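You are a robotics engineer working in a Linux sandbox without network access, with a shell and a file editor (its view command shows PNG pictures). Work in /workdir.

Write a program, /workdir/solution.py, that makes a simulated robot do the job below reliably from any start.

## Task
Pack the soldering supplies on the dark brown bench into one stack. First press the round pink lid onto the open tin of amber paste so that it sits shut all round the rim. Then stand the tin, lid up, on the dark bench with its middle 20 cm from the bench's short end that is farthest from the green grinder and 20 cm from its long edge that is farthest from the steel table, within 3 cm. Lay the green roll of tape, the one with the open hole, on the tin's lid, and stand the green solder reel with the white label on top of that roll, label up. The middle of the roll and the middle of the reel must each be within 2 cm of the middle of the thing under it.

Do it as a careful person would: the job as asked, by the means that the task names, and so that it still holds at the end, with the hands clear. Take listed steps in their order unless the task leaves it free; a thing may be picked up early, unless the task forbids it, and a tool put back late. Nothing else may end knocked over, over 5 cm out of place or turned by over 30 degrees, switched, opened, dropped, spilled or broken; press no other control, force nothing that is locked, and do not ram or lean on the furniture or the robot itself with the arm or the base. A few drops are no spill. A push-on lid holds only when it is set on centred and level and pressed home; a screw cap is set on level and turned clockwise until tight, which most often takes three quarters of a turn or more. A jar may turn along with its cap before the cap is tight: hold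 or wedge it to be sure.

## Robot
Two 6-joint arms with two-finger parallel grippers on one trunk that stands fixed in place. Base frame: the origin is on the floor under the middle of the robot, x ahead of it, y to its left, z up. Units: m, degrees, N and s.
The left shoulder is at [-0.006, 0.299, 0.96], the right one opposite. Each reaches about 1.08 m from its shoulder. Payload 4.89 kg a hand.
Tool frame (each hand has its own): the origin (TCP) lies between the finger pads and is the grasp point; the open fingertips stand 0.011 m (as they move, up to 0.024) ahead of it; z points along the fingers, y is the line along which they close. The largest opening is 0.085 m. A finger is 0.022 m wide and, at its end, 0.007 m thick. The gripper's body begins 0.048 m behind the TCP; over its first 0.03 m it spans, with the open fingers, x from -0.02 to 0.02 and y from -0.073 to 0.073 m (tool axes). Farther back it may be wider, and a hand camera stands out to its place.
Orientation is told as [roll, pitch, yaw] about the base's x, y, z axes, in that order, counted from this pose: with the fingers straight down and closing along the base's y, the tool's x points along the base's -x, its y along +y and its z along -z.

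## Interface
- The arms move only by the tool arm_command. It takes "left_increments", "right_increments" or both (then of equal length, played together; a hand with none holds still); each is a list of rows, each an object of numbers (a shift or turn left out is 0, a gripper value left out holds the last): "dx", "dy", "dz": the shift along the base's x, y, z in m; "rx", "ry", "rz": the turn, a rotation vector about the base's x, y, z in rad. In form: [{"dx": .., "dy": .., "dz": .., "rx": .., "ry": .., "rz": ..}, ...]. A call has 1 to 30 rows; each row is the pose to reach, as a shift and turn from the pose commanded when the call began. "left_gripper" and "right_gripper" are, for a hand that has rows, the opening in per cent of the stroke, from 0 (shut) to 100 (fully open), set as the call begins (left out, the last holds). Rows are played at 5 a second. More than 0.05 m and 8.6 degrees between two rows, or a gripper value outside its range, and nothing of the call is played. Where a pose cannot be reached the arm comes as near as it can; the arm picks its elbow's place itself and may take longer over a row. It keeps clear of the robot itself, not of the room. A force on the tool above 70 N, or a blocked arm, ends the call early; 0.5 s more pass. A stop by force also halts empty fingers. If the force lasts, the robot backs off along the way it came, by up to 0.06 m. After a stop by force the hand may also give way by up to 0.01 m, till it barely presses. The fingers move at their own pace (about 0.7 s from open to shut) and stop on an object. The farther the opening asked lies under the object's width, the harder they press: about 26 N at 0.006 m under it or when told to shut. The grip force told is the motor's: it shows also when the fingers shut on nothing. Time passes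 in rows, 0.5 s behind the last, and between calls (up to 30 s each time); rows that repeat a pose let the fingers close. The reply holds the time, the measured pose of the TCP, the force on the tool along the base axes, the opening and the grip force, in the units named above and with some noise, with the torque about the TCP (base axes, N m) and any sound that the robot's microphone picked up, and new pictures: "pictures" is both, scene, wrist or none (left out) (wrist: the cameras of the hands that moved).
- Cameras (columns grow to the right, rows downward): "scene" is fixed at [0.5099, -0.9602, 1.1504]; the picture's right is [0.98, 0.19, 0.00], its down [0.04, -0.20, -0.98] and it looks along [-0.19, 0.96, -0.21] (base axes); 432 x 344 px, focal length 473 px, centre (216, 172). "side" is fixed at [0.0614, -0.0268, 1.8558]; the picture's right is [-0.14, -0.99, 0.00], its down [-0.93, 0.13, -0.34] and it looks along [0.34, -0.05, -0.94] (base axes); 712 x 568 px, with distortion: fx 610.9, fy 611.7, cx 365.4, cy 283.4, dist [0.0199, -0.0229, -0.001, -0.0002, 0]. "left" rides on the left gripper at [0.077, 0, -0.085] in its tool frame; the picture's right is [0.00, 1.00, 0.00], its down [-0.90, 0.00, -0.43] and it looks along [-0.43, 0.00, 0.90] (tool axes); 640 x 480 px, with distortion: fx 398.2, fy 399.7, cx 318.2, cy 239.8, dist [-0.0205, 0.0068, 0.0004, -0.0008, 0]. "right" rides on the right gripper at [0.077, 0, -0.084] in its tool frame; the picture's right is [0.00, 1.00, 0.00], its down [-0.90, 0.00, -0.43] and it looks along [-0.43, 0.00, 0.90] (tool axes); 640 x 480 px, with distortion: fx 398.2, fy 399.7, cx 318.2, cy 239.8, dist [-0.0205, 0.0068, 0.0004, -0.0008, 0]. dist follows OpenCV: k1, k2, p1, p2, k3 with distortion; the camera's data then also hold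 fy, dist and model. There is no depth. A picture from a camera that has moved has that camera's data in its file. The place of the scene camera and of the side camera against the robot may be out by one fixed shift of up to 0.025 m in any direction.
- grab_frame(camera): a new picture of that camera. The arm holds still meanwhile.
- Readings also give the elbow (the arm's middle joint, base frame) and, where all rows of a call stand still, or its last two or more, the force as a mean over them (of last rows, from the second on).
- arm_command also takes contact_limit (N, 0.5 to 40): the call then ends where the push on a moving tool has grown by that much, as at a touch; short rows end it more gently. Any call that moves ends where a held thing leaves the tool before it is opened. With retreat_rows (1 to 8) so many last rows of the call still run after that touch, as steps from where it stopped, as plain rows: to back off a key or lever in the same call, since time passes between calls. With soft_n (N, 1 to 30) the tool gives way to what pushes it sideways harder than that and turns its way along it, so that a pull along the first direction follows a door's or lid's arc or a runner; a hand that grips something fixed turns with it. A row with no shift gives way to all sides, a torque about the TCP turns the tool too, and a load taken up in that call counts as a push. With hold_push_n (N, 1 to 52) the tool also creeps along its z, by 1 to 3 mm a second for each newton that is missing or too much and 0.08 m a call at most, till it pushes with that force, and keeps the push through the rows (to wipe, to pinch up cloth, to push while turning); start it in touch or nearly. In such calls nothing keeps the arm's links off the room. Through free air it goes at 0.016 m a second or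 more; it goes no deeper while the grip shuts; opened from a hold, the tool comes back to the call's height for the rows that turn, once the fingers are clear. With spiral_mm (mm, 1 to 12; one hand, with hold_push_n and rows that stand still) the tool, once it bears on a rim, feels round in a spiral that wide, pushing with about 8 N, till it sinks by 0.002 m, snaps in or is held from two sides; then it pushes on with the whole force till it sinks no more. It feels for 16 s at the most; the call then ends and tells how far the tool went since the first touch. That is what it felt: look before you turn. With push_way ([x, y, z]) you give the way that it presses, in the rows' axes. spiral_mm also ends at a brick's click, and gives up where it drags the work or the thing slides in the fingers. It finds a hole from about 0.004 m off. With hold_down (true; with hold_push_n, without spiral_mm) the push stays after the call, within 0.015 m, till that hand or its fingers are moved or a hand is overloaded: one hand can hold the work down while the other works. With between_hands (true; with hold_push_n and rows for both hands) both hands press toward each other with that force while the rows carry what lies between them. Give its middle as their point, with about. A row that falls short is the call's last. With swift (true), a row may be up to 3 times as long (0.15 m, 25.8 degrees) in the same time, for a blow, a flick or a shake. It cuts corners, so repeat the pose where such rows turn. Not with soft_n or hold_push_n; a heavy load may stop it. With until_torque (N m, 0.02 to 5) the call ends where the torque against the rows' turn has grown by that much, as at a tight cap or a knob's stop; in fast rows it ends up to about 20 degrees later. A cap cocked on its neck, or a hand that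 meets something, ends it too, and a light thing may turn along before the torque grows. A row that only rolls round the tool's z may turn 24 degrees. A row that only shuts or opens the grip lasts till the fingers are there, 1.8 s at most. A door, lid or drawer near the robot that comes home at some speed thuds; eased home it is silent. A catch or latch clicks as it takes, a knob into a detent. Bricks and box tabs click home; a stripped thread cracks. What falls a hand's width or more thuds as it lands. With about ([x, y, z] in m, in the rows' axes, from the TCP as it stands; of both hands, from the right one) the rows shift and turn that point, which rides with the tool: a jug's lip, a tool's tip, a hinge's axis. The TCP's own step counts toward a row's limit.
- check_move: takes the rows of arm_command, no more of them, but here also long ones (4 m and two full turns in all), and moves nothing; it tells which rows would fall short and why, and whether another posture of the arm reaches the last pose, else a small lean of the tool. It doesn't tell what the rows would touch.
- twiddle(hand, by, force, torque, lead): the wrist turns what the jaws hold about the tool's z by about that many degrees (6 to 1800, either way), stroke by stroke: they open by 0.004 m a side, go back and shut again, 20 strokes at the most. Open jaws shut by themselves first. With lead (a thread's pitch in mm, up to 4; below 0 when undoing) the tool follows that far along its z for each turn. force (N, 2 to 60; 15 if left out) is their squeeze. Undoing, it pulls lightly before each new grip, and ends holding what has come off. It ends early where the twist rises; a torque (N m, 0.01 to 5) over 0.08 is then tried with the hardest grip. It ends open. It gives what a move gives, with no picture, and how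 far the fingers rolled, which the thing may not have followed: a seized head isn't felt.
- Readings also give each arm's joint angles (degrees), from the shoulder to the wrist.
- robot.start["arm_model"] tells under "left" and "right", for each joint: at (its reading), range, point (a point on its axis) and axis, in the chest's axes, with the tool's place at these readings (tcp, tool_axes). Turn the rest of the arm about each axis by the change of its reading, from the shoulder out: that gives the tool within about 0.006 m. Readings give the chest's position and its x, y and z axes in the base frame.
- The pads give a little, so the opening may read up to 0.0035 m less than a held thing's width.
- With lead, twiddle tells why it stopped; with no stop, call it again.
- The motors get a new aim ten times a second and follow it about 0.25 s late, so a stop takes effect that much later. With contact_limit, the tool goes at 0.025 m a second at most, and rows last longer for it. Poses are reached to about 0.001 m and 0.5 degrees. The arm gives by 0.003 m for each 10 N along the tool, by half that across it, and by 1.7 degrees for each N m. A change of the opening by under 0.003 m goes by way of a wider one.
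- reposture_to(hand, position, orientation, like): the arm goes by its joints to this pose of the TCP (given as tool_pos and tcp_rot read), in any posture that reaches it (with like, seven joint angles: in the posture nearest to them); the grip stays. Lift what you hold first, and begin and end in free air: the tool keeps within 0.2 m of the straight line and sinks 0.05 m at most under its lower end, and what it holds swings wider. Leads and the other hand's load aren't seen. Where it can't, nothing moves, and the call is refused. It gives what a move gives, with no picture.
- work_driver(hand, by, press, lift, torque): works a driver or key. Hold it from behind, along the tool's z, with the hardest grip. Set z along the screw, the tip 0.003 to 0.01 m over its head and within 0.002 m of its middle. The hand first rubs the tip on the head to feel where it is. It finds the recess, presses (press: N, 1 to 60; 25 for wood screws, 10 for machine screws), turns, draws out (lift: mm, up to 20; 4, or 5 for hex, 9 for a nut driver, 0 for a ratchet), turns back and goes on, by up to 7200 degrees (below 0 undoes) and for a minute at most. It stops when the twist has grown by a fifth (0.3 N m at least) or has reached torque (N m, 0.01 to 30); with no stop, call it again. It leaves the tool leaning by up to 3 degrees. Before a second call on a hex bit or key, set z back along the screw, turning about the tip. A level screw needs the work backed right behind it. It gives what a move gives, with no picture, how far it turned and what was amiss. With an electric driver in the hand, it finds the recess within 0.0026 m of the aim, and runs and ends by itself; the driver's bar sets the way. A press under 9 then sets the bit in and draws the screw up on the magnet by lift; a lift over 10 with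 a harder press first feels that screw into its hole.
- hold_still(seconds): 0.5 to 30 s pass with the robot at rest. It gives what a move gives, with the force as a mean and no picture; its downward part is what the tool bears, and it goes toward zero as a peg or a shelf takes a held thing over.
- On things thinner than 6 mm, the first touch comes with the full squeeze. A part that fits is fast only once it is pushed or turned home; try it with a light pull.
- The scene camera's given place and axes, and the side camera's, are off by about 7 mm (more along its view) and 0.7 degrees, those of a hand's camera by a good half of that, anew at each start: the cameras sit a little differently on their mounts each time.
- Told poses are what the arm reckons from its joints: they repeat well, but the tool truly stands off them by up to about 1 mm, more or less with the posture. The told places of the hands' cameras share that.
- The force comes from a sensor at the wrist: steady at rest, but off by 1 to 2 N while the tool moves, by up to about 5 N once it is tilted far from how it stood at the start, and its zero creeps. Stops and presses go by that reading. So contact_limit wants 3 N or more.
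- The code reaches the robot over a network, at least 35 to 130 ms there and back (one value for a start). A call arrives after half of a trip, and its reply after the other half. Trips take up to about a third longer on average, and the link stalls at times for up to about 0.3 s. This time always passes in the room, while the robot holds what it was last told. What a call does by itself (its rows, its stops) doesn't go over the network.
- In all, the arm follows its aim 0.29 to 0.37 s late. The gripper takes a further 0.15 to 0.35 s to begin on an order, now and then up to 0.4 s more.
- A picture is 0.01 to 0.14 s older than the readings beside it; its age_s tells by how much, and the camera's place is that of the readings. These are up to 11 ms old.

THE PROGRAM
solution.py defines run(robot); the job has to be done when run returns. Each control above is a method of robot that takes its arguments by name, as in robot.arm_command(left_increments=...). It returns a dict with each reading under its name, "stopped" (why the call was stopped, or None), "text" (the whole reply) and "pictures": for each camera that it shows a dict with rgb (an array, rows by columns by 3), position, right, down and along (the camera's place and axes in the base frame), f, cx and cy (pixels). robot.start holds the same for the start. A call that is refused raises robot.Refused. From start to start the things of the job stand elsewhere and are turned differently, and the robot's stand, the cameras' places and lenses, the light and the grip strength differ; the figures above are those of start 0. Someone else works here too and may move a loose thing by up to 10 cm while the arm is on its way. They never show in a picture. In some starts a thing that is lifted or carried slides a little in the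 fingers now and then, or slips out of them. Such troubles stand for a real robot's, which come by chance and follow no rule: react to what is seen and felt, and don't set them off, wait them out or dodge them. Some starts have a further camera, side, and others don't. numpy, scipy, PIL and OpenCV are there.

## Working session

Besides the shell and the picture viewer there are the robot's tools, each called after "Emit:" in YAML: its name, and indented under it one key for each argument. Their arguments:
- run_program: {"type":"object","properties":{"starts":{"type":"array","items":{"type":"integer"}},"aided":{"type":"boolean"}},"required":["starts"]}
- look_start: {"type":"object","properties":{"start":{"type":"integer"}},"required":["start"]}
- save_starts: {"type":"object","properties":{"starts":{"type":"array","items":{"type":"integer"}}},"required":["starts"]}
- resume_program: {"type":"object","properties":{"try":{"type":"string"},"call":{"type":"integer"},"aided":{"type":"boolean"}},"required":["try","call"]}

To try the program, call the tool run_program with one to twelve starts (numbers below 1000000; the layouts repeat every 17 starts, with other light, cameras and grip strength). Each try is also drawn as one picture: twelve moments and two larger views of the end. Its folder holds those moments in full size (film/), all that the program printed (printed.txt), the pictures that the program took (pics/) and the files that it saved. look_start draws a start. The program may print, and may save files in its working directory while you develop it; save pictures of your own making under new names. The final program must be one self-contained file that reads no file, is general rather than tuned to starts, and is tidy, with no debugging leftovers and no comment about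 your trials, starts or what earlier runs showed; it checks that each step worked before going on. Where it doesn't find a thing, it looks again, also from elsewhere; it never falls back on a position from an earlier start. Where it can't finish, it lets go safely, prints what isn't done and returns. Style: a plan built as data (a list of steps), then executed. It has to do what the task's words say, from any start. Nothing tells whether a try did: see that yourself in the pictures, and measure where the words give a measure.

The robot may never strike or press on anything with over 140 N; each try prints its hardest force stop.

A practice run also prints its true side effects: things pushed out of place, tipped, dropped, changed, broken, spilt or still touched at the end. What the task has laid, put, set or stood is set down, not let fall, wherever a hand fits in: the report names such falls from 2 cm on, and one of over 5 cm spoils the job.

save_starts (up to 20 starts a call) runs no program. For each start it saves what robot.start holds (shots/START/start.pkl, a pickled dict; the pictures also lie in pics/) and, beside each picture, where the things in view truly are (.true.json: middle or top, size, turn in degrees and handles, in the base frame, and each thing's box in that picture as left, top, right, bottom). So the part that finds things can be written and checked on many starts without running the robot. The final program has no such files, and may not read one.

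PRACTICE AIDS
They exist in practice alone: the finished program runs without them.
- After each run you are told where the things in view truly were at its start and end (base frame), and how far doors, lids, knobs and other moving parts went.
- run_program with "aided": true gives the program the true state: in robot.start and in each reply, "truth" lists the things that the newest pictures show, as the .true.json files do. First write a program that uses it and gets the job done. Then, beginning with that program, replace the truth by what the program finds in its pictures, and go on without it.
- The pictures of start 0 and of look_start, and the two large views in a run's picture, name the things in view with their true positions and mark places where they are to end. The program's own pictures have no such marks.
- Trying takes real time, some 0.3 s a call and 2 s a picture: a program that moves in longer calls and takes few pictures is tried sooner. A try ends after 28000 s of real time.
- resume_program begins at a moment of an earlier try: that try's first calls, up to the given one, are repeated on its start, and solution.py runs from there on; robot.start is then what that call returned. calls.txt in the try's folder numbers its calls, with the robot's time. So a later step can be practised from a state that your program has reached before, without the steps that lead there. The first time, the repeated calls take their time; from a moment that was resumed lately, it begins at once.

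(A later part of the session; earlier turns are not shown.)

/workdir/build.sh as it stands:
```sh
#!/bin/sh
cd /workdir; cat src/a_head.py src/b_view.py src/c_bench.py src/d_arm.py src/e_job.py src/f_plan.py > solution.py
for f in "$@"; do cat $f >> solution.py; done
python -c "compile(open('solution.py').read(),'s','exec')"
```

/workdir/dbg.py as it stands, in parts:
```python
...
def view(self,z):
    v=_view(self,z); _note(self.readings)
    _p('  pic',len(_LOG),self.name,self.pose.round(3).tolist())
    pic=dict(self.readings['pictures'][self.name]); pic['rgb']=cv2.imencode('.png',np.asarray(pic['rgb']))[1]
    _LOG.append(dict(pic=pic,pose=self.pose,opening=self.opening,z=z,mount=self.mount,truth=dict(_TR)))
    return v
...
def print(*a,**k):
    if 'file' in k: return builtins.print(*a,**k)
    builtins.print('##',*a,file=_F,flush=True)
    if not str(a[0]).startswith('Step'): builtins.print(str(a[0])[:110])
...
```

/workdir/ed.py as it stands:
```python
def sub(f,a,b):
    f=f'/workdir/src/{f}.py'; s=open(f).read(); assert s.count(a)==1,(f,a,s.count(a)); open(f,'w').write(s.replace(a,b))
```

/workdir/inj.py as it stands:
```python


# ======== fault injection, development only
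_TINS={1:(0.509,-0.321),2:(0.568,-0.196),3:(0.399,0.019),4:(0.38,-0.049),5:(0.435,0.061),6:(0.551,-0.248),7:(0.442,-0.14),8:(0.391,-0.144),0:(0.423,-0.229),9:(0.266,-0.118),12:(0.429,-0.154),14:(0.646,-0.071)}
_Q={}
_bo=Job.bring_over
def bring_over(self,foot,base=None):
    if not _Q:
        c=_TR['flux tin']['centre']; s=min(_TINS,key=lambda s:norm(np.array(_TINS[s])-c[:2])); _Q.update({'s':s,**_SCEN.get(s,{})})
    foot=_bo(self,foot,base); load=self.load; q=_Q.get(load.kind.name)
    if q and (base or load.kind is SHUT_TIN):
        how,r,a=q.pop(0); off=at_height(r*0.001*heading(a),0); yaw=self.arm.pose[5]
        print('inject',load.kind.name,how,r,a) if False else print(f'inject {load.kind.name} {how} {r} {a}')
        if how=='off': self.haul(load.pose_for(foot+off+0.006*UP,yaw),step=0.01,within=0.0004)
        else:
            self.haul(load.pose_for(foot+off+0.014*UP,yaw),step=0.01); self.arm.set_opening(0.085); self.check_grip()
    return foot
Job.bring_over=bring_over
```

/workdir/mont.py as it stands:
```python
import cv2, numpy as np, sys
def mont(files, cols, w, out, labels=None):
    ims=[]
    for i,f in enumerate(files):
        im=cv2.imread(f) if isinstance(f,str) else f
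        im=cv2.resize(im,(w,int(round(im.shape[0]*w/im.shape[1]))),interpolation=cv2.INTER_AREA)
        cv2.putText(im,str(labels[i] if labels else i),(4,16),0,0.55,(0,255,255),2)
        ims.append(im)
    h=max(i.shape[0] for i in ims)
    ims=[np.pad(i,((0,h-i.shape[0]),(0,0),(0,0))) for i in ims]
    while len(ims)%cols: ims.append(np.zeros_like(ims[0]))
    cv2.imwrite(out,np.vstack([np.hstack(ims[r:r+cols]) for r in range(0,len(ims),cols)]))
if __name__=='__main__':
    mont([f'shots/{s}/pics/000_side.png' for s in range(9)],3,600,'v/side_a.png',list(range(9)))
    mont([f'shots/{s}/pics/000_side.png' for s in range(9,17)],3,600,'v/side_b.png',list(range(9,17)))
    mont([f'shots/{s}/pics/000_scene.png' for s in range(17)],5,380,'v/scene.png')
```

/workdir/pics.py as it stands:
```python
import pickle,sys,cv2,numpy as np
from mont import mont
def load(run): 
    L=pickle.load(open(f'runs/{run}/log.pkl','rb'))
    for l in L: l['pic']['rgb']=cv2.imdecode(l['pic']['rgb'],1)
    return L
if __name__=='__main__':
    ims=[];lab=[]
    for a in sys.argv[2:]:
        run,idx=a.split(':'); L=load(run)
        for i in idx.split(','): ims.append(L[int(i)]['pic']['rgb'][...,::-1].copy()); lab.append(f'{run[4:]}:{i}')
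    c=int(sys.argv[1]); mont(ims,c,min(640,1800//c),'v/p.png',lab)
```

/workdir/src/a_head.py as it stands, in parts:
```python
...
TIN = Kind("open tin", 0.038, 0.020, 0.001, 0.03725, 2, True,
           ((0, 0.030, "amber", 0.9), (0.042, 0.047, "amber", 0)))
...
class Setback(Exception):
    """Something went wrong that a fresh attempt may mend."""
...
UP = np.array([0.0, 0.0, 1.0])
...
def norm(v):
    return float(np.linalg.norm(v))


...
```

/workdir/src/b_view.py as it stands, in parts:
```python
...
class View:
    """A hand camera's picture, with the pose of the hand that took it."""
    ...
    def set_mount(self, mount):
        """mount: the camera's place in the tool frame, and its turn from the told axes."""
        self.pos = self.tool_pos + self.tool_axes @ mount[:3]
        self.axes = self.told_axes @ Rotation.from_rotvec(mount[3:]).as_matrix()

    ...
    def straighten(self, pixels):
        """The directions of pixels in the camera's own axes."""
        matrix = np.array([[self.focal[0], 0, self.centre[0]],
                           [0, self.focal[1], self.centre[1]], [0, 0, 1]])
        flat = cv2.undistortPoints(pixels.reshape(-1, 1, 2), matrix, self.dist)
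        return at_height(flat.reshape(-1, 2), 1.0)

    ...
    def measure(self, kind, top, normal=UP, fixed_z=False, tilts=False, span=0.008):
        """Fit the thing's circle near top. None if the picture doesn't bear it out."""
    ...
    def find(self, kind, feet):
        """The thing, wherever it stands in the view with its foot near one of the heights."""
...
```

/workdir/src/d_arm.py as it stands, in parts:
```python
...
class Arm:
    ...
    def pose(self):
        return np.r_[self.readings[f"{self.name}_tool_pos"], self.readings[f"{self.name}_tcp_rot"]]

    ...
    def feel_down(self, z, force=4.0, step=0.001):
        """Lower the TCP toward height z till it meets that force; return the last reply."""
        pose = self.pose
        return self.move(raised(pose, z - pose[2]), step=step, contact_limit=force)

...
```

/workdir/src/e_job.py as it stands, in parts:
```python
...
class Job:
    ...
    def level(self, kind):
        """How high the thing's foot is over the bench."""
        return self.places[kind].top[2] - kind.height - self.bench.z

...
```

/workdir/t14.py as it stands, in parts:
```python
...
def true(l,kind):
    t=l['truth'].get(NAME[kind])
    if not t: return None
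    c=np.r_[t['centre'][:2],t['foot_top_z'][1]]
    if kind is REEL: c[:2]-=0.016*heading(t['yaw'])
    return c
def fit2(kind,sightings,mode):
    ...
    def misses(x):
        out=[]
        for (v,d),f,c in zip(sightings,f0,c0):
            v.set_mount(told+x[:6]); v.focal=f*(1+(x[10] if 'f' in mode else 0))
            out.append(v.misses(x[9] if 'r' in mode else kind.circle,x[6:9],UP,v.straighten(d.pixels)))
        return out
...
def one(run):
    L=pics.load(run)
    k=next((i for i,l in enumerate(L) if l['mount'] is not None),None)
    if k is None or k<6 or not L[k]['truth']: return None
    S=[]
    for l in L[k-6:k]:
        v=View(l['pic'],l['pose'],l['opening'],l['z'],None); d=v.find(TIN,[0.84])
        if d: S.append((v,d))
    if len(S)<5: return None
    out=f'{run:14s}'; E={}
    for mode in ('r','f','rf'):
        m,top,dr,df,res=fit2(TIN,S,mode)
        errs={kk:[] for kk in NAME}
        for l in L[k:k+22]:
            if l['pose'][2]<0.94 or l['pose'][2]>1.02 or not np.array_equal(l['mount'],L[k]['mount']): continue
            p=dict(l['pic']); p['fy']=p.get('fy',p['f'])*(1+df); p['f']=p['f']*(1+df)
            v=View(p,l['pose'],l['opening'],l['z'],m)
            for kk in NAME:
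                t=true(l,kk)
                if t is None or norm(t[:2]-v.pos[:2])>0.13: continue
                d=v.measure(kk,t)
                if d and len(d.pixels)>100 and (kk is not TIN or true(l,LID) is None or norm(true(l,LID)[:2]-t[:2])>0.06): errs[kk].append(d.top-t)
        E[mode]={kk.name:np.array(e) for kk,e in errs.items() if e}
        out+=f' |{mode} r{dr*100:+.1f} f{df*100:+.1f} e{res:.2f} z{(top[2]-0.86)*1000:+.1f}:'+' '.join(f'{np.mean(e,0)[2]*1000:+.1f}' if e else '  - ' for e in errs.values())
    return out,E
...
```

```bash
cd /workdir && sed -i "s/for mode in ('r','f','rf')/for mode in ('r','-')/g" t14.py && python - <<'E'
s=open('/workdir/t14.py').read()
s=s.replace("if e else '  - ' for e in errs.values())","if e else '  - ' for e in errs.values())+f' xy{max([0]+[norm(np.mean(e,0)[:2]) for e in errs.values() if e])*1000:.1f}'")
open('/workdir/t14.py','w').write(s)
E
OMP_NUM_THREADS=1 timeout 560 python t14.py | sed 's/ f+0.0//g'
```

```text
015_start24    |r r+0.3 e0.12 z+0.5:+0.8 +2.2 +1.2 +0.4 xy1.6 |- r+0.0 e0.14 z+0.5:+0.2 +1.6 +0.6 -0.1 xy1.5
015_start25    |r r+0.4 e0.15 z-0.1:+0.7 +2.0 +1.8 +2.2 xy1.5 |- r+0.0 e0.16 z-0.1:+0.0 +1.3 +1.2 +1.5 xy1.4
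015_start27    |r r-0.3 e0.17 z-0.6:-1.0 -0.3 -2.1 -1.2 xy0.6 |- r+0.0 e0.20 z-0.7:-0.6 +0.2 -1.7 -0.7 xy0.6
015_start28    |r r+0.3 e0.15 z-0.6:+0.1 +1.1 +0.0   -  xy1.3 |- r+0.0 e0.17 z-0.6:-0.5 +0.5 -0.5   -  xy1.3
015_start29    |r r-0.3 e0.14 z+1.1:-0.0 +1.3 +0.8 +0.4 xy1.1 |- r+0.0 e0.16 z+1.1:+0.5 +1.8 +1.3 +1.0 xy1.2
015_start30    |r r+0.0 e0.14 z+0.6:+0.8 +1.8 +0.7   -  xy0.5 |- r+0.0 e0.14 z+0.6:+0.8 +1.8 +0.7   -  xy0.5
015_start32    |r r+0.4 e0.14 z-0.8:+0.3 +1.1 +0.3 +1.8 xy0.6 |- r+0.0 e0.15 z-0.8:-0.3 +0.5 -0.4 +1.2 xy0.6
015_start33    |r r+0.0 e0.13 z-0.5:-0.6 +0.6 -0.7 -0.3 xy0.6 |- r+0.0 e0.13 z-0.5:-0.6 +0.6 -0.7 -0.3 xy0.6
016_start17    |r r+0.2 e0.18 z-0.2:+0.2 +1.3 +0.5 +2.4 xy0.9 |- r+0.0 e0.18 z-0.2:-0.2 +0.9 +0.2 +2.0 xy0.8
016_start18    |r r+0.0 e0.13 z-0.9:-0.8 -0.0 -1.1   -  xy0.5 |- r+0.0 e0.13 z-0.9:-0.8 -0.0 -1.1   -  xy0.5
016_start19    |r r+0.3 e0.22 z-0.6:+0.5 +1.3 +0.2 +1.5 xy0.8 |- r+0.0 e0.25 z-0.6:-0.2 +0.7 -0.4 +0.8 xy0.9
016_start20    |r r+0.4 e0.11 z-1.3:-0.5 +0.7 -0.1 +0.0 xy0.5 |- r+0.0 e0.15 z-1.2:-1.2 -0.0 -0.8 -0.7 xy0.5
016_start21    |r r+0.1 e0.15 z-0.3:-0.3 +0.7 -0.1 -0.3 xy1.1 |- r+0.0 e0.15 z-0.3:-0.6 +0.3 -0.4 -0.5 xy1.0
016_start22    |r r-0.2 e0.14 z-0.2:-0.9 +0.2 -0.3 +0.2 xy0.9 |- r+0.0 e0.15 z-0.2:-0.6 +0.5 -0.0 +0.5 xy0.9
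016_start23    |r r-0.7 e0.24 z-0.9:-2.2 -1.7 -2.9 -2.4 xy0.6 |- r+0.0 e0.30 z-0.8:-0.9 -0.5 -1.7 -1.1 xy0.7
016_start26    |r r+0.7 e0.23 z-0.9:+0.5 +1.6 +0.5 +1.0 xy0.9 |- r+0.0 e0.24 z-0.8:-0.6 +0.5 -0.6 -0.2 xy0.8
016_start31    |r r-0.5 e0.20 z-0.7:-1.2 -0.5 -1.5 -0.7 xy1.1 |- r+0.0 e0.25 z-0.7:-0.4 +0.3 -0.6 +0.1 xy1.2
016_start32    |r r-0.2 e0.13 z-0.3:-0.5 +0.2 -0.3 +0.8 xy0.6 |- r+0.0 e0.13 z-0.3:-0.2 +0.5 -0.0 +1.1 xy0.6
019_start1     |r r-0.2 e0.12 z+0.7:-0.1 +1.1 -0.4 +0.3 xy1.1 |- r+0.0 e0.13 z+0.7:+0.4 +1.5 +0.0 +0.7 xy1.2
019_start2     |r r+0.3 e0.16 z-0.7:+0.3 +0.8 +0.2 +0.3 xy0.7 |- r+0.0 e0.19 z-0.7:-0.3 +0.2 -0.3 -0.3 xy0.7
019_start3     |r r+0.4 e0.21 z-0.7:+0.4 +1.1 +0.2 +0.5 xy0.6 |- r+0.0 e0.24 z-0.6:-0.2 +0.5 -0.4 -0.1 xy0.5
019_start4     |r r-0.2 e0.14 z-0.5:-0.8 +0.2 -0.4 -0.2 xy1.3 |- r+0.0 e0.13 z-0.5:-0.5 +0.5 -0.1 +0.1 xy1.3
019_start6     |r r+0.2 e0.15 z-0.2:+0.5 +1.2 +0.8   -  xy0.5 |- r+0.0 e0.16 z-0.2:+0.1 +0.8 +0.5   -  xy0.5
019_start7     |r r-0.3 e0.13 z-0.7:-1.3 -0.4 -0.9 -0.8 xy0.4 |- r+0.0 e0.15 z-0.7:-0.8 +0.1 -0.4 -0.3 xy0.3
020_start0     |r r-0.0 e0.17 z-0.5:-0.3 +0.4 -1.1   -  xy0.4 |- r+0.0 e0.17 z-0.5:-0.3 +0.4 -1.1   -  xy0.4
020_start12    |r r+0.7 e0.17 z-1.0:+0.9 +1.7 +1.2 +1.1 xy0.6 |- r+0.0 e0.17 z-0.9:-0.3 +0.5 +0.0 -0.1 xy0.6
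020_start14    |r r-0.1 e0.16 z-0.7:-0.8 +0.0 -0.3   -  xy0.6 |- r+0.0 e0.15 z-0.7:-0.6 +0.3 -0.1   -  xy0.6
020_start3     |r r+0.3 e0.14 z+0.6:+0.9 +2.0 +1.5 +1.8 xy1.2 |- r+0.0 e0.15 z+0.6:+0.5 +1.6 +1.1 +1.3 xy1.2
020_start4     |r r-0.1 e0.18 z-1.1:-1.4 -0.4 -1.0 -1.1 xy1.4 |- r+0.0 e0.19 z-1.1:-1.2 -0.3 -0.9 -0.9 xy1.4
020_start5     |r r+0.1 e0.11 z+0.1:+0.1 +1.0 -0.1 +0.1 xy0.6 |- r+0.0 e0.12 z+0.1:+0.0 +0.9 -0.2 -0.0 xy0.6
020_start8     |r r-0.2 e0.11 z+0.0:-0.4 +0.3 -0.6   -  xy0.3 |- r+0.0 e0.11 z+0.0:-0.0 +0.7 -0.3   -  xy0.3
020_start9     |r r+0.5 e0.16 z-0.3:+0.6 +1.9 +0.5   -  xy0.8 |- r+0.0 e0.19 z-0.3:-0.3 +0.9 -0.4   -  xy0.8
023_start130   |r r+2.0 e0.32 z-0.8:+4.2 +4.4   -    -  xy2.9 |- r+0.0 e0.47 z-0.9:+0.3 +0.5   -    -  xy2.6
r open tin 37 median [0.12 0.07 0.09] p95 abs [1.19 1.11 1.53]
r lid 291 median [-0.08  0.1   0.83] p95 abs [1.58 1.15 2.95]
r tape 158 median [ 0.14  0.07 -0.04] p95 abs [1.09 0.98 2.08]
r reel 50 median [ 0.37 -0.01  0.35] p95 abs [1.34 1.18 2.14]
- open tin 37 median [ 0.16  0.07 -0.28] p95 abs [1.17 1.09 0.98]
- lid 291 median [-0.12  0.09  0.73] p95 abs [1.45 1.17 2.13]
- tape 158 median [ 0.13  0.07 -0.2 ] p95 abs [1.04 1.   1.52]
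- reel 50 median [0.41 0.   0.04] p95 abs [1.33 1.18 1.64]
```

```bash
cd /workdir && cat > t16.py <<'E'
import sys
from t14 import *
for run in sys.argv[1:]:
    L=pics.load(run); k=next(i for i,l in enumerate(L) if l['mount'] is not None)
    S=[]
    for l in L[k-6:k]:
        v=View(l['pic'],l['pose'],l['opening'],l['z'],None); S.append((v,v.find(TIN,[0.84])))
    m,top,*_=fit2(TIN,S,'-'); print(run,(m*1000).round(1),(top*1000).round(1))
    for l,(v,d) in zip(L[k-6:k],S):
        t=true(l,TIN); v.set_mount(m); d2=v.measure(TIN,t)
        print('  ',l['pose'].round(3)[2:],'age',l['pic'].get('age_s'),'told',((d.top-t)*1000).round(1),'fit',((d2.top-t)*1000).round(1),'med',np.median(abs(v.misses(TIN.circle,top,UP,v.straighten(d.pixels)))).round(2),t,(v.told_mount[:3]*1000).round(1))
E
python t16.py 023_start130 016_start23 016_start26; grep -A16 "pic 4 " runs/023_start130/trace.txt | grep '  t ' | cut -c1-120
```

```text
023_start130 [ 80.3  -0.5 -80.6 -10.5  -5.5   2.2] [ 400.5 -325.2  859.1]
   [ 1.064  0.2   -0.1    0.   ] age 0.101 told [-0.9  1.4  2.5] fit [-1.8 -0.2 -0.9] med 0.28 [ 0.402 -0.325  0.86 ] [ 76.5  -0.3 -84.8]
   [  1.043   0.1    -0.1   -80.1  ] age 0.094 told [ 0.1 -1.1  3. ] fit [-2.5 -0.6 -0.4] med 1.02 [ 0.402 -0.325  0.86 ] [ 76.3   0.4 -84.8]
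   [  0.963  -0.4     0.4   -80.   ] age 0.124 told [ 1.5 -1.9  2.6] fit [-1.   0.1 -0.2] med 0.73 [ 0.402 -0.325  0.86 ] [ 76.    0.5 -84.4]
   [ 0.976  0.1   19.5    0.2  ] age 0.101 told [1.1 1.  2.8] fit [-1.5 -0.2 -0. ] med 0.29 [ 0.402 -0.325  0.86 ] [ 76.6  -0.5 -85. ]
   [ 0.963 -0.1    0.3   89.9  ] age 0.117 told [-2.4  0.7  2.4] fit [-1.1 -0.2 -0.9] med 0.42 [ 0.402 -0.325  0.86 ] [ 77.4  -0.3 -84.9]
   [ 1.043  0.    -0.1   89.7  ] age 0.1 told [-3.8  0.7  1.3] fit [-2.2  0.3 -1.5] med 1.0 [ 0.402 -0.325  0.86 ] [ 77.5  -0.3 -85. ]
016_start23 [ 76.4  -0.6 -85.9  -4.9  10.7  -6.3] [ 551.7 -248.   859.2]
   [ 1.058 -0.5    0.1    0.   ] age 0.033 told [-1.9 -1.5 -2.1] fit [ 1.  -0.4 -1.4] med 0.42 [ 0.551 -0.248  0.86 ] [ 77.9   1.  -85.7]
   [  1.039   0.1    -0.2   -80.1  ] age 0.039 told [-2.2  1.3 -2.5] fit [ 1.   0.1 -0.4] med 0.3 [ 0.551 -0.248  0.86 ] [ 77.6  -1.1 -85.2]
   [  0.958   0.      0.2   -80.   ] age 0.027 told [-1.7  1.5 -2.1] fit [ 0.5  0.  -0.6] med 0.3 [ 0.551 -0.248  0.86 ] [ 77.4  -0.6 -84.8]
   [ 0.971  0.1   19.9    0.3  ] age 0.033 told [-2.2 -1.5 -2. ] fit [ 0.7  0.2 -0.9] med 0.35 [ 0.551 -0.248  0.86 ] [ 77.7  -0.  -84.3]
   [ 0.958  0.    -0.1   89.9  ] age 0.05 told [ 1.2 -0.9 -2.7] fit [ 0.6  0.2 -1.3] med 0.22 [ 0.551 -0.248  0.86 ] [ 76.6   0.8 -84.9]
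   [ 1.038 -0.2   -0.2   89.8  ] age 0.031 told [ 2.2 -2.1 -2.1] fit [ 1.1  0.1 -1.5] med 0.22 [ 0.551 -0.248  0.86 ] [ 76.4   0.9 -85.1]
016_start26 [ 78.2   3.6 -86.6   1.4   3.5   3.7] [ 266.2 -118.   859.2]
   [ 1.059 -0.3   -0.3   -0.1  ] age 0.099 told [ 2.3 -4.  -2.2] fit [ 0.2 -0.2 -0.8] med 0.15 [ 0.266 -0.118  0.86 ] [ 76.6   1.1 -85. ]
   [  1.037   0.      0.1   -79.8  ] age 0.12 told [-4.  -1.7 -2.1] fit [-0.1  0.1 -0.3] med 0.13 [ 0.266 -0.118  0.86 ] [ 77.4   0.5 -85.2]
   [  0.958  -0.2     0.1   -80.1  ] age 0.117 told [-3.1 -0.8 -1.8] fit [ 0.5  0.3 -0.3] med 0.46 [ 0.266 -0.118  0.86 ] [ 77.9   0.7 -85.1]
   [ 0.97  0.1  20.    0.4 ] age 0.114 told [ 1.6 -4.1 -2.5] fit [ 0.2 -0.5 -0.3] med 0.52 [ 0.266 -0.118  0.86 ] [ 76.5   0.8 -85. ]
   [ 0.958  0.3    0.1   89.7  ] age 0.11 told [ 5.2  2.5 -1.8] fit [ 0.2  0.  -0.5] med 0.17 [ 0.266 -0.118  0.86 ] [ 75.9  -0.6 -85.2]
   [ 1.037 -0.3    0.    90.1  ] age 0.126 told [ 4.8  3.  -2.2] fit [-0.2  0.2 -1.5] med 0.51 [ 0.266 -0.118  0.86 ] [ 75.8  -0.3 -85.2]
    t 22.7 4 {} [0.4235, -0.323, 1.0637, 0.2, -0.1, 0.0] F [0.3, 0.1, -0.1] w 0.0853 0.0  
    t 26.2 12 {} [0.3337, -0.3366, 1.0426, 0.1, -0.1, -80.1] F [-0.1, -0.2, -0.2] w 0.0853 0.1  
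    t 27.9 3 {} [0.4061, -0.3432, 0.9628, -0.4, 0.4, -80.0] F [0.2, -0.8, 0.2] w 0.0853 0.1  
    t 31.4 12 {} [0.4441, -0.324, 0.9757, 0.1, 19.5, 0.2] F [-1.1, -1.3, -1.1] w 0.0853 0.1  
    t 35.2 14 {} [0.4028, -0.3039, 0.9631, -0.1, 0.3, 89.9] F [0.1, 0.0, -0.3] w 0.0853 0.1  
    t 36.9 3 {} [0.3333, -0.3237, 1.0427, 0.0, -0.1, 89.7] F [0.9, -0.3, -0.5] w 0.0853 0.1  
    t 40.8 14 {} [0.3291, -0.0062, 1.0102, -0.1, 25.1, 0.3] F [-1.4, -2.0, -1.1] w 0.0853 0.1  
```

```bash
cd /workdir && python - <<'E'
from ed import sub
sub('b_view','''        return [view.misses(values[9], values[6:9], UP, rays)
''','''        return [view.misses(kind.circle, values[6:], UP, rays)
''')
sub('b_view','''    start = np.r_[np.zeros(6), sightings[0][1].top, kind.circle]
''','''    start = np.r_[np.zeros(6), sightings[0][1].top]
''')
sub('b_view','''for off in misses(values)) > 0.9:
        return None
    return told + values[:6], values[6:9]
''','''for off in misses(values)) > 2.0:
        return None
    return told + values[:6], values[6:]
''')
sub('e_job','''if abs(self.level(thing) - onto.height) > 0.005 or lid.tilt > 3:''','''if abs(self.level(thing) - onto.height) > 0.008 or lid.tilt > 3:''')
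sub('e_job','''            raise Setback(f"the {kind.name} is not between the fingers")
''','''            raise Setback(f"the {kind.name} is not between the fingers")
        if arm.pose[2] > seen.top[2] + kind.grip + 0.001:
            arm.feel_down(seen.top[2] + kind.grip)
''')
E
grep -n "def misses" -A8 src/b_view.py | head -12; grep -n "misses(" src/b_view.py
python - <<'E'
s=open('/workdir/inj.py').read()
if '11:(' not in s: s=s.replace("_TINS={","_TINS={11:(0.402,-0.325),10:(0.343,0.027),")
open('/workdir/inj.py','w').write(s)
E
cat > scen.py <<'E'
_SCEN={11:{'lid':[('off',8,0)]},10:{'lid':[('drop',6,90)],'reel':[('drop',40,100)]},6:{'lid':[('off',12,200)]},14:{'reel':[('drop',37,310)]}}
E
./build.sh dbg.py inj.py scen.py
```

```text
153:    def misses(self, radius, top, normal, directions):
154-        """By how many pixels the directions pass beside a circle in space."""
155-        rays = directions @ self.axes.T
156-        depth = ((top - self.pos) @ normal) / (rays @ normal)
157-        off = np.linalg.norm(self.pos + rays * depth[:, None] - top, axis=1) - radius
158-        return off * self.focal[0] / depth
159-
160-    def measure(self, kind, top, normal=UP, fixed_z=False, tilts=False, span=0.008):
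161-        """Fit the thing's circle near top. None if the picture doesn't bear it out."""
--
241:    def misses(values):
242-        for view, _ in sightings:
153:    def misses(self, radius, top, normal, directions):
173:                fit = least_squares(lambda v: self.misses(kind.circle, *unpack(v), directions),
241:    def misses(values):
244:        return [view.misses(kind.circle, values[6:], UP, rays)
248:        return np.concatenate(misses(values) + [values[:6] * 100])
252:    if max(np.median(abs(off)) for off in misses(values)) > 2.0:
```

Emit:
run_program:
  starts: [130,10,23,14]
  aided: true

```text
start 130: the program ran to its end; ended at 374 s after 291 calls; force stops 0; side effects: none; picture: runs/024_start130/film.png
truly, at the start (base frame, m): flux tin middle [0.402, -0.325, 0.85], turned -38.0 degrees; side bench top [0.4, -0.07, 0.84], turned 90.0 degrees; insulating tape middle [0.24, -0.167, 0.849], turned -88.0 degrees; flux tin lid middle [0.3, -0.006, 0.842], turned 90.0 degrees; solder reel middle [0.464, 0.091, 0.856], turned 90.0 degrees; power supply cord middle [0.587, 0.177, 0.852]; tape measure middle [0.3, 0.174, 0.873], turned 90.0 degrees; power supply plug middle [0.67, -0.2, 0.88], turned -180.0 degrees
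truly, at the end (base frame, m): flux tin middle [0.396, -0.202, 0.85], turned -2.0 degrees; side bench top [0.4, -0.07, 0.84], turned 90.0 degrees; insulating tape middle [0.398, -0.201, 0.873], turned 32.0 degrees; flux tin lid middle [0.398, -0.2, 0.862], turned -173.0 degrees; solder reel middle [0.39, -0.21, 0.899], turned -130.0 degrees
inject lid off 8 0
Setback: the lid did not snap shut
Setback: the lid did not snap shut
Setback: the open tin is not where it was
The stack is done.

start 10: the program ran to its end; ended at 449 s after 377 calls; force stops 0; side effects: none; picture: runs/024_start10/film.png
truly, at the start (base frame, m): flux tin middle [0.343, 0.027, 0.85], turned 34.0 degrees; side bench top [0.4, 0.03, 0.84], turned 90.0 degrees; insulating tape middle [0.337, -0.204, 0.849], turned 173.0 degrees; flux tin lid middle [0.3, 0.146, 0.842], turned 90.0 degrees; solder reel middle [0.374, 0.289, 0.856], turned 90.0 degrees; power supply cord middle [0.587, 0.277, 0.852]; power supply plug middle [0.67, -0.1, 0.88], turned -180.0 degrees; soldering station cord middle [0.802, 0.428, 0.854]; tape measure middle [0.3, 0.326, 0.873], turned 90.0 degrees; soldering station plug middle [0.81, -0.1, 0.88], turned 180.0 degrees
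truly, at the end (base frame, m): flux tin middle [0.4, -0.099, 0.85], turned 134.0 degrees; side bench top [0.4, 0.03, 0.84], turned 90.0 degrees; insulating tape middle [0.401, -0.101, 0.873], turned 164.0 degrees; flux tin lid middle [0.4, -0.099, 0.862], turned -116.0 degrees; solder reel middle [0.39, -0.106, 0.899], turned -153.0 degrees
inject lid drop 6 90
Setback: the lid slipped out of the fingers
Setback: the tape is not between the fingers
inject reel drop 40 100
Setback: the reel slipped out of the fingers
turn over lying reel
Setback: the reel was not found upright
The stack is done.

start 23: the program ran to its end; ended at 317 s after 253 calls; force stops 0; side effects: none; picture: runs/024_start23/film.png
truly, at the start (base frame, m): flux tin middle [0.551, -0.248, 0.85], turned 1.0 degrees; side bench top [0.45, -0.07, 0.84], turned 90.0 degrees; insulating tape middle [0.356, -0.276, 0.849], turned 14.0 degrees; flux tin lid middle [0.35, -0.091, 0.842], turned 90.0 degrees; solder reel middle [0.494, 0.071, 0.856], turned 90.0 degrees; power supply cord middle [0.637, 0.177, 0.852]; tape measure middle [0.35, 0.089, 0.873], turned 90.0 degrees; power supply plug middle [0.72, -0.2, 0.88], turned -180.0 degrees; soldering station plug middle [0.86, -0.2, 0.88], turned -180.0 degrees
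truly, at the end (base frame, m): flux tin middle [0.45, -0.198, 0.85], turned -14.0 degrees; side bench top [0.45, -0.07, 0.84], turned 90.0 degrees; insulating tape middle [0.45, -0.198, 0.873], turned -107.0 degrees; flux tin lid middle [0.45, -0.198, 0.862], turned 129.0 degrees; solder reel middle [0.442, -0.209, 0.899], turned -125.0 degrees
inject lid off 12 200
Setback: the lid did not snap shut
The stack is done.

start 14: the program ran to its end; ended at 921 s after 909 calls; force stops 0; side effects: solder reel tipped; picture: runs/024_start14/film.png
truly, at the start (base frame, m): flux tin middle [0.646, -0.071, 0.85], turned 17.0 degrees; side bench top [0.6, 0.08, 0.84], turned 90.0 degrees; insulating tape middle [0.512, -0.172, 0.849], turned -137.0 degrees; flux tin lid middle [0.5, 0.044, 0.842], turned 90.0 degrees; solder reel middle [0.638, 0.183, 0.856], turned 90.0 degrees; tape measure middle [0.5, 0.224, 0.873], turned 90.0 degrees; power supply cord middle [0.787, 0.327, 0.852]; power supply plug middle [0.87, -0.05, 0.88], turned -180.0 degrees
truly, at the end (base frame, m): flux tin middle [0.597, -0.047, 0.85], turned 6.0 degrees; side bench top [0.6, 0.08, 0.84], turned 90.0 degrees; insulating tape middle [0.594, -0.043, 0.873], turned 117.0 degrees; flux tin lid middle [0.597, -0.047, 0.862], turned -151.0 degrees; solder reel middle [0.643, -0.101, 0.862], turned -125.0 degrees
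Setback: the lid slipped out of the fingers
Setback: the shut tin slipped out of the fingers
Setback: the reel slipped out of the fingers
inject reel drop 37 310
Setback: the reel slipped out of the fingers
turn over lying reel
Setback: the fingers met something on the way down to the lying reel
turn over lying reel
Setback: the fingers met something on the way down to the lying reel
turn over lying reel
Setback: the fingers met something on the way down to the lying reel
turn over lying reel
Setback: the fingers met something on the way down to the lying reel
turn over lying reel
Setback: the fingers met something on the way down to the lying reel
turn over lying reel
Setback: the fingers met something on the way down to the lying reel
turn over lying reel
Setback: the fingers met something on the way down to the lying reel
turn over lying reel
Setback: the fingers met something on the way down to the lying reel
Not done: stand the reel on the tape
```

```bash
cd /workdir && n=$(grep -n 'inject' runs/024_start130/trace.txt | head -1 | cut -d: -f1); tail -n +$n runs/024_start130/trace.txt | grep -v cannot | grep -v '^    t .* {} ' | cut -c1-210 | sed -n 1,135p | grep -v -E "^  pic|route|^let_go|^locate|gripper': (100|99)" | sed "s/, 'tape'.*bench/ bench/"
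```

```text
## inject lid off 8 0
touch_down [0.8585]
    t 89.4 30 {'contact_limit': 4.0} [0.4093, -0.3256, 0.8735, 0.8, -0.4, 59.8] F [0.0, -0.3, 0.6] w 0.0797 31.7 stopped in row 10 (right hand): the force on the tool change 
    t 93.7 17 {'contact_limit': 20} [0.4097, -0.3257, 0.8734, 0.7, -0.5, 59.8] F [-0.2, 0.2, 1.3] w 0.0797 31.1 stopped in row 17 (right hand): the force on the tool change 
   saw {'lid': ([408.4, -324.8, 864.5], 0, [-2.6, -0.8, 0.5])} bench 0.8386 0.9
    t 104.9 4 {'right_gripper': 0.0} [0.4407, -0.3251, 1.0093, 0.2, 25.2, 0.1] F [-1.3, -1.5, -1.3] w 0.0 26.3  
    t 113.0 23 {'contact_limit': 25} [0.4091, -0.3253, 0.8874, -0.1, -0.1, 0.0] F [0.8, 0.2, 2.1] w 0.0 22.7 stopped in row 22 (right hand): the force on the tool change 
## Setback: the lid did not snap shut
## Step: press the lid onto the tin
   saw {'lid': ([409.1, -324.6, 865.0], 0, [-2.9, -0.6, 1.0])} bench 0.8386 0.9
pick_up ['lid']
   saw {'lid': ([409.4, -324.8, 863.2], 0, [-2.6, -0.8, -0.8])} bench 0.8386 1.2
    t 130.4 12 {'contact_limit': 10} [0.4097, -0.3249, 0.9015, -0.1, -0.1, -0.1] F [0.1, -0.7, 0.0] w 0.0848 0.0  
straddle ['lid', 0.8717]
    t 132.3 6 {'contact_limit': 4.0} [0.4099, -0.325, 0.8793, -0.1, -0.2, -0.1] F [-0.2, -0.6, -0.1] w 0.0848 0.1  
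    t 134.7 8 {'contact_limit': 4.0} [0.4099, -0.325, 0.872, -0.1, -0.2, -0.1] F [0.3, -0.4, -0.2] w 0.0848 0.0  
   follow lid (86, 7.0, [-7.0, -0.1, -0.0])
    t 136.9 4 {'right_gripper': 83.52941176470588} [0.4099, -0.3251, 0.8722, 0.4, 0.0, -0.1] F [0.4, -0.6, -0.4] w 0.0792 31.9  
   load [7.6, 0.0, 8.7] [6.6, -1.5]
bring_over [[0.4009, -0.3253, 0.8585], 'open tin']
   follow lid (80, 2.4, [4.8, -0.1, -3.6])
   load [2.4, -0.1, 11.8] [5.4, 0.2]
   saw {'open tin': ([401.4, -324.8, 859.4], 0, [-1.6, 0.2, -0.6])} bench 0.8386 0.8
    t 147.1 3 {'contact_limit': 6} [0.4041, -0.3257, 0.883, 0.4, 5.5, -0.1] F [-0.1, -0.8, -0.8] w 0.0792 31.4  
   follow lid (67, 6.8, [0.5, 0.3, -5.0])
   load [1.4, 0.2, 16.6] [12.2, 0.3]
touch_down [0.8594]
    t 152.7 30 {'contact_limit': 4.0} [0.4064, -0.3255, 0.8751, 0.4, 12.4, 0.3] F [-0.9, -0.2, -1.6] w 0.0788 31.3 stopped in row 14 (right hand): the force on the tool change 
    t 156.8 17 {'contact_limit': 20} [0.4064, -0.3247, 0.8721, 0.0, 12.1, 0.2] F [-1.3, 0.4, 13.5] w 0.0788 31.6  
   saw {'lid': ([403.2, -325.3, 864.6], 0, [-2.8, -0.3, 0.6]) bench 0.8386 0.9
    t 166.5 4 {'right_gripper': 0.0} [0.4329, -0.325, 1.0094, 0.0, 25.0, -0.2] F [-1.4, -1.3, -1.3] w 0.0 26.8  
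    t 174.4 23 {'contact_limit': 25} [0.403, -0.3253, 0.8875, 0.0, 0.0, 0.1] F [0.4, 0.1, 2.7] w 0.0 23.1 stopped in row 21 (right hand): the force on the tool change 
## Setback: the lid did not snap shut
## Step: press the lid onto the tin
   saw {'lid': ([403.7, -325.1, 865.6], 0, [-2.3, -0.1, 1.6]) bench 0.8386 1.1
pick_up ['lid']
   saw {'lid': ([401.1, -325.0, 866.6], 0, [-4.9, 0.0, 2.6])} bench 0.8386 1.1
    t 192.3 13 {'contact_limit': 10} [0.401, -0.3251, 0.9055, 0.1, 0.1, 0.1] F [0.1, -0.1, 0.3] w 0.0853 0.0  
straddle ['lid', 0.8751]
    t 194.2 6 {'contact_limit': 4.0} [0.4011, -0.3252, 0.8827, 0.1, 0.0, 0.1] F [0.1, 0.0, -0.2] w 0.0853 0.0  
    t 196.6 8 {'contact_limit': 4.0} [0.4014, -0.325, 0.8752, 0.1, 0.0, 0.1] F [0.5, 0.1, 0.1] w 0.0853 0.1  
   follow lid (85, 3.5, [2.4, 0.0, -6.1])
    t 198.8 7 {'contact_limit': 4.0} [0.4012, -0.3249, 0.8688, 0.1, 0.0, 0.1] F [0.1, -0.1, 0.1] w 0.0853 0.1  
    t 201.0 4 {'right_gripper': 83.52941176470588} [0.4012, -0.3249, 0.8692, 0.1, 0.0, 0.1] F [0.3, 0.1, 0.2] w 0.0788 29.2  
   load [-2.3, -0.0, 8.3] [3.4, -0.6]
bring_over [[0.4014, -0.3248, 0.8594], 'open tin']
   follow lid (79, 1.2, [-0.8, -0.3, 0.8])
   load [-1.5, -0.3, 7.5] [2.1, -0.4]
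   saw {} bench 0.8386 0.6
## Setback: the open tin is not where it was
touch_down [0.8386]
    t 216.2 30 {'contact_limit': 4.0} [0.4579, -0.1504, 0.8696, -0.7, 3.1, -0.3] F [-0.6, -0.3, -1.4] w 0.0788 28.9 stopped in row 25 (right hand): the force on the tool change 
    t 217.7 27 {'contact_limit': 4.0} [0.4579, -0.1504, 0.8691, -0.5, 3.0, -0.3] F [-0.7, -0.5, -1.2] w 0.0788 29.4 stopped in row 4 (right hand): the force on the tool changed 
## Step: stand the tin on its spot
   saw {'tape': ([236.1, -169.6, 862.5], 0, [-3.9, -2.6, 3.5]), 'reel': ([459.4, 70.4, 872.3], 0, [-4.6, -4.6, 0.3]), 'shut tin': ([457.6, -153.4, 865.9], 0, [-5.4, -3.4, 1.9])} bench 0.8386 0.4
   saw {'shut tin': ([460.3, -150.9, 864.7], 0, [-2.7, -0.9, 0.7])} bench 0.8386 0.6
pick_up ['shut tin']
   saw {'shut tin': ([458.0, -150.8, 865.9], 0, [-5.0, -0.8, 1.9])} bench 0.8386 0.9
    t 237.8 13 {'contact_limit': 10} [0.4584, -0.1509, 0.8929, 0.0, 0.2, 0.2] F [0.0, -0.1, -0.3] w 0.0853 0.0  
straddle ['shut tin', 0.8629]
    t 239.9 6 {'contact_limit': 4.0} [0.4584, -0.1506, 0.8703, 0.0, 0.2, 0.2] F [0.0, -0.1, -0.5] w 0.0853 0.0  
    t 242.2 8 {'contact_limit': 4.0} [0.4588, -0.1506, 0.8636, 0.0, 0.2, 0.2] F [-0.3, -0.6, -0.5] w 0.0853 0.1  
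   follow shut tin (84, 1.8, [1.1, 0.4, -4.0])
    t 244.1 5 {'contact_limit': 4.0} [0.4585, -0.1506, 0.8582, 0.0, 0.1, 0.2] F [-0.1, -0.3, 0.0] w 0.0853 0.0  
    t 246.0 4 {'right_gripper': 83.52941176470588} [0.4584, -0.1505, 0.8586, -0.1, 0.1, -0.4] F [0.2, 0.2, -0.1] w 0.0784 25.6  
   load [-0.7, 0.0, -3.7] [1.9, -0.1]
bring_over [[0.395, -0.2028, 0.8386]]
   follow shut tin (68, 0.7, [-0.3, -0.2, -0.8])
   load [-0.3, -0.0, -2.9] [1.6, -0.5]
   saw {} bench 0.8386 0.4
    t 256.7 7 {'contact_limit': 6} [0.3943, -0.2029, 0.8678, -0.7, 1.8, 34.7] F [-0.3, 0.1, -1.1] w 0.0784 25.7  
   follow shut tin (64, 0.1, [0.1, 0.1, -0.0])
   load [-0.5, -0.1, -2.8] [1.8, -0.6]
touch_down [0.8386]
    t 260.5 30 {'contact_limit': 4.0} [0.3945, -0.2031, 0.8592, -0.2, 1.4, 35.1] F [-0.1, -0.2, -0.8] w 0.0784 26.1 stopped in row 10 (right hand): the force on the tool change 
inspect_stack []
   saw {'tape': ([237.0, -167.5, 858.2], 0, [-3.0, -0.5, -0.8]), 'shut tin': ([395.8, -201.4, 864.2], 0, [-2.2, -1.4, 0.2])} bench 0.8386 0.7
## Step: lay the tape on the lid
   saw {'tape': ([237.8, -168.6, 858.2], 0, [-2.2, -1.6, -0.8]), 'shut tin': ([396.0, -202.6, 861.1], 0, [-2.0, -2.6, -2.9])} bench 0.8386 0.9
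   saw {'tape': ([237.4, -167.8, 857.8], 0, [-2.6, -0.8, -1.2]), 'shut tin': ([396.2, -201.8, 864.6], 0, [-1.8, -1.8, 0.6])} bench 0.8386 0.7
pick_up ['tape']
    t 275.7 4 {'right_gripper': 91.76470588235293} [0.4274, -0.2027, 1.0099, 0.3, 25.2, 0.1] F [-1.6, -1.4, -1.0] w 0.0784 0.1  
   saw {'tape': ([238.9, -167.9, 857.6], 0, [-1.1, -0.9, -1.4]), 'shut tin': ([395.2, -201.7, 861.9], 0, [-2.8, -1.7, -2.1])} bench 0.8386 0.7
    t 283.2 13 {'contact_limit': 10} [0.239, -0.1677, 0.8906, 0.0, -0.1, 0.1] F [-0.4, -0.7, -0.1] w 0.0784 0.1  
straddle ['tape', 0.8606]
    t 285.1 6 {'contact_limit': 4.0} [0.239, -0.1676, 0.8683, 0.0, -0.1, 0.1] F [-0.3, -0.3, -0.5] w 0.0784 0.0  
```

```bash
cd /workdir && grep -B12 -A10 -m1 'turn over' runs/024_start14/trace.txt | cut -c1-190; grep -A7 'turn over' runs/024_start14/trace.txt | grep stopped | cut -c1-130; i=$(grep -B4 -m1 'turn over' runs/024_start14/trace.txt | grep '  pic' | tail -1 | awk '{print $2}'); python pics.py 2 024_start14:$((i-1)),$i
```

```text
   saw {'tape': ([591.0, -46.7, 894.2], 0, [-4.0, -2.7, 11.2])} bench 0.8396 0.8
   patch ([649.6, -88.7], 42.8, 141) [0.643, -0.101, 0.862]
    t 414.0 9 {} [0.6812, -0.0882, 1.0102, 0.0, 25.4, 0.1] F [-0.7, -0.2, 0.4] w 0.0853 0.1  
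  pic 63 right [0.681, -0.088, 1.01, 0.0, 25.4, 0.1]
   saw {'tape': ([594.9, -44.1, 883.7], 0, [-0.1, -0.1, 0.7])} bench 0.8396 0.7
   patch ([650.6, -87.7], 35.1, 144) [0.643, -0.101, 0.862]
    t 416.0 1 {} [0.6823, -0.0883, 1.0097, 0.3, 24.8, 0.1] F [-0.5, 0.3, -0.4] w 0.0853 0.0  
  pic 64 right [0.682, -0.088, 1.01, 0.3, 24.8, 0.1]
   saw {'tape': ([595.1, -44.2, 883.3], 0, [0.1, -0.2, 0.3])} bench 0.8396 0.9
   patch ([651.1, -87.4], 34.4, 146) [0.643, -0.101, 0.862]
    t 419.4 7 {} [0.6067, -0.0581, 0.9869, 0.3, -10.0, -34.1] F [1.0, -0.1, 0.1] w 0.0853 0.0  
  pic 65 right [0.607, -0.058, 0.987, 0.3, -10.0, -34.1]
## turn over lying reel
   [651.1, -87.4] [np.float64(56.30988311767578)] 0 (-45, 0) [-0.52991926 -0.8480481 ]
    t 422.0 4 {'right_gripper': 63.529411764705884} [0.6069, -0.0583, 0.9865, 0.2, -10.0, -34.1] F [0.5, 0.1, -0.3] w 0.0545 0.0  
    t 425.6 14 {} [0.651, -0.087, 0.9415, -0.2, 0.2, 56.2] F [0.0, 0.2, -0.4] w 0.0545 0.1  
straddle ['lying reel', 0.8816]
    t 429.0 13 {'contact_limit': 4.0} [0.6509, -0.087, 0.8897, -0.3, 0.2, 56.1] F [0.3, 0.1, 0.1] w 0.0545 0.2  
    t 431.7 9 {'contact_limit': 4.0} [0.651, -0.0869, 0.8841, -0.2, 0.2, 56.1] F [-0.5, -0.4, 1.0] w 0.0545 0.1 stopped in row 9 (right hand): the force on the tool changed 
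let_go []
    t 433.5 5 {} [0.6511, -0.0868, 0.9041, -0.3, 0.2, 56.1] F [0.4, -0.1, -0.2] w 0.0545 0.1  
    t 434.9 3 {} [0.6509, -0.0865, 0.9837, -0.3, 0.1, 56.4] F [0.3, -0.6, -0.3] w 0.0545 0.1  
    t 437.1 4 {'right_gripper': 99.99999999999999} [0.6508, -0.0866, 0.9839, -0.4, 0.0, 56.6] F [-0.2, -0.6, -0.9] w 0.0853 0.0  
    t 431.7 9 {'contact_limit': 4.0} [0.651, -0.0869, 0.8841, -0.2, 0.2, 56.1] F [-0.5, -0.4, 1.0] w 0.0545 0.1 stopped in row 9 (
    t 496.4 9 {'contact_limit': 4.0} [0.6508, -0.0874, 0.8839, 0.1, 0.0, 53.8] F [-0.4, -0.3, 0.8] w 0.0545 0.1 stopped in row 9 (
    t 566.5 8 {'contact_limit': 4.0} [0.6503, -0.0875, 0.8841, 0.0, -0.3, 53.8] F [-0.5, 0.6, 0.8] w 0.0545 0.0 stopped in row 8 (
    t 630.8 8 {'contact_limit': 4.0} [0.651, -0.089, 0.884, -0.3, 0.0, 56.4] F [-0.4, -0.1, 1.6] w 0.0545 0.4 stopped in row 8 (ri
    t 695.4 8 {'contact_limit': 4.0} [0.6511, -0.0878, 0.8841, 0.1, -0.2, 53.6] F [-0.2, -0.3, 0.3] w 0.0545 0.4 stopped in row 8 
    t 771.6 9 {'contact_limit': 4.0} [0.6514, -0.0879, 0.884, 0.1, 0.0, 53.8] F [-0.2, -0.5, 1.1] w 0.0545 0.1 stopped in row 9 (r
    t 837.2 9 {'contact_limit': 4.0} [0.651, -0.0876, 0.884, 0.0, 0.1, 54.1] F [-0.5, -0.2, 1.1] w 0.0545 0.5 stopped in row 9 (ri
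    t 908.5 8 {'contact_limit': 4.0} [0.6516, -0.0886, 0.8841, 0.1, 0.1, 54.1] F [-0.1, -0.1, 1.2] w 0.0545 0.0 stopped in row 8 (
```

View /workdir/v/p.png

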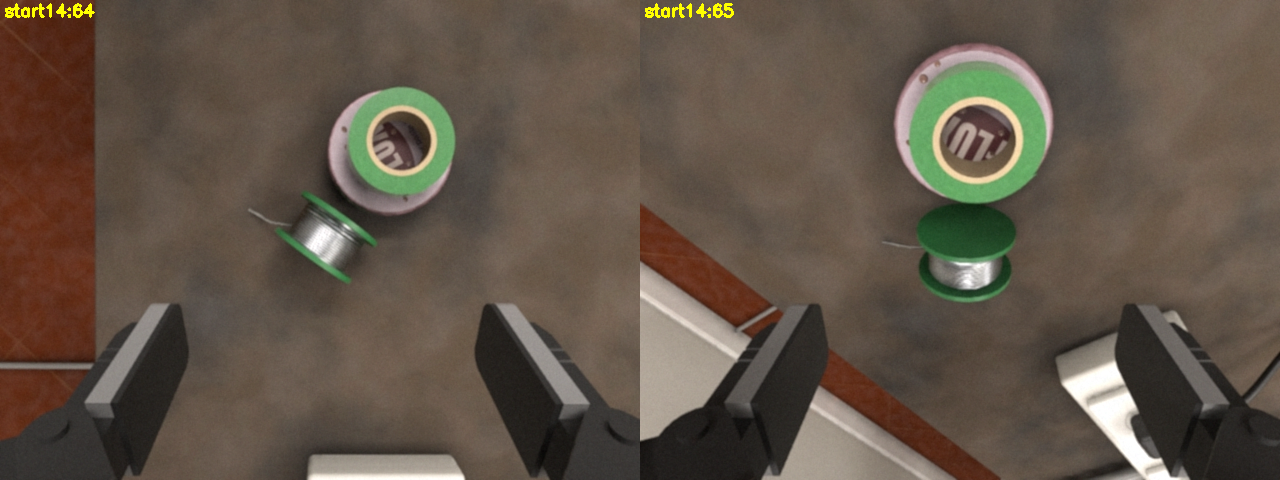

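```bash
cd /workdir && python - <<'E'
from ed import sub
sub('e_job','''        if arm.pose[2] > seen.top[2] + kind.grip + 0.001:
            arm.feel_down(seen.top[2] + kind.grip)
''','')
sub('a_head','height=0.056, grip=-0.014','height=0.056, grip=-0.008')
E
# has the snap always been heard when the lid was shut?
for f in runs/0{15,16,17,19,20,23,24}_*/trace.txt; do a=$(grep -c 'heard: snap' $f); echo -n "$(basename $(dirname $f)):$a "; done; echo; grep -h -o "heard: [a-z ,]*" runs/*/trace.txt | sort | uniq -c
grep -h -A1 "pick_up \['shut tin'\]" -A14 runs/020_*/trace.txt | grep "gripper': 83" | cut -c60-150
```

```text
015_start24:1 015_start25:1 015_start27:1 015_start28:1 015_start29:1 015_start30:1 015_start32:1 015_start33:1 016_start17:1 016_start18:1 016_start19:1 016_start20:1 016_start21:1 016_start22:1 016_start23:1 016_start26:1 016_start31:1 016_start32:1 017_start1:1 017_start12:1 017_start6:1 017_start7:1 019_start1:1 019_start2:1 019_start3:1 019_start4:1 019_start6:1 019_start7:1 020_start0:1 020_start12:1 020_start14:1 020_start3:1 020_start4:1 020_start5:1 020_start8:1 020_start9:1 023_start130:1 024_start10:1 024_start130:1 024_start14:1 024_start23:1 
     52 heard: snap
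 -0.229, 0.8617, 0.0, -0.2, 0.1] F [-1.0, -0.5, 3.1] w 0.0791 25.8  
 -0.1544, 0.8622, -0.1, 0.2, 0.0] F [0.4, 0.4, -0.1] w 0.0791 26.8  
 -0.0709, 0.8604, 0.0, -0.1, -0.3] F [0.6, -0.4, 0.1] w 0.0788 12.8  
0.0196, 0.8637, 0.1, 0.1, -0.4] F [0.2, 0.1, 1.2] w 0.0792 16.9  
 -0.0507, 0.8607, 0.1, 0.2, 0.0] F [0.4, -0.4, 0.7] w 0.0792 38.9  
 0.06, 0.8624, 0.1, 0.4, 0.2] F [0.3, -0.4, 1.2] w 0.0791 27.3  
 -0.1445, 0.8608, 0.5, -0.2, 0.4] F [-0.2, 0.0, 0.2] w 0.0785 24.9  
 -0.1213, 0.8603, 0.0, 0.0, -0.3] F [0.1, 0.1, 0.9] w 0.0785 25.5  
 -0.1186, 0.8634, -0.1, -0.1, 0.0] F [-0.3, -0.1, 0.7] w 0.0792 30.3  
```

```bash
cd /workdir && grep -n -B3 -A1 'heard: snap' runs/024_start130/trace.txt | cut -c1-260; for r in 017_start1 017_start12 017_start6 017_start7 024_start10 024_start23 024_start14; do grep 'heard: snap' runs/$r/trace.txt | cut -c1-50; done
```

```text
145-    t 152.7 30 {'contact_limit': 4.0} [0.4064, -0.3255, 0.8751, 0.4, 12.4, 0.3] F [-0.9, -0.2, -1.6] w 0.0788 31.3 stopped in row 14 (right hand): the force on the tool change 
146-    t 156.8 17 {'contact_limit': 20} [0.4064, -0.3247, 0.8721, 0.0, 12.1, 0.2] F [-1.3, 0.4, 13.5] w 0.0788 31.6  
147-let_go []
148:    t 159.2 4 {'right_gripper': 100.0} [0.4064, -0.3246, 0.8723, -0.1, 12.1, 0.2] F [-0.8, -1.0, -1.0] w 0.0853 0.2  ['heard: snap']
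149-    t 160.7 4 {} [0.4106, -0.3255, 0.8867, 0.4, 12.3, 0.3] F [-0.8, -0.4, -1.0] w 0.0853 0.1  
    t 83.5 17 {'contact_limit': 20} [0.5102, -0.32
    t 152.6 17 {'contact_limit': 20} [0.4284, -0.1
    t 178.4 17 {'contact_limit': 20} [0.5518, -0.2
    t 221.5 17 {'contact_limit': 20} [0.4437, -0.1
    t 122.0 17 {'contact_limit': 20} [0.3429, 0.02
    t 159.0 17 {'contact_limit': 20} [0.551, -0.24
    t 144.4 22 {'contact_limit': 25} [0.647, -0.07
```

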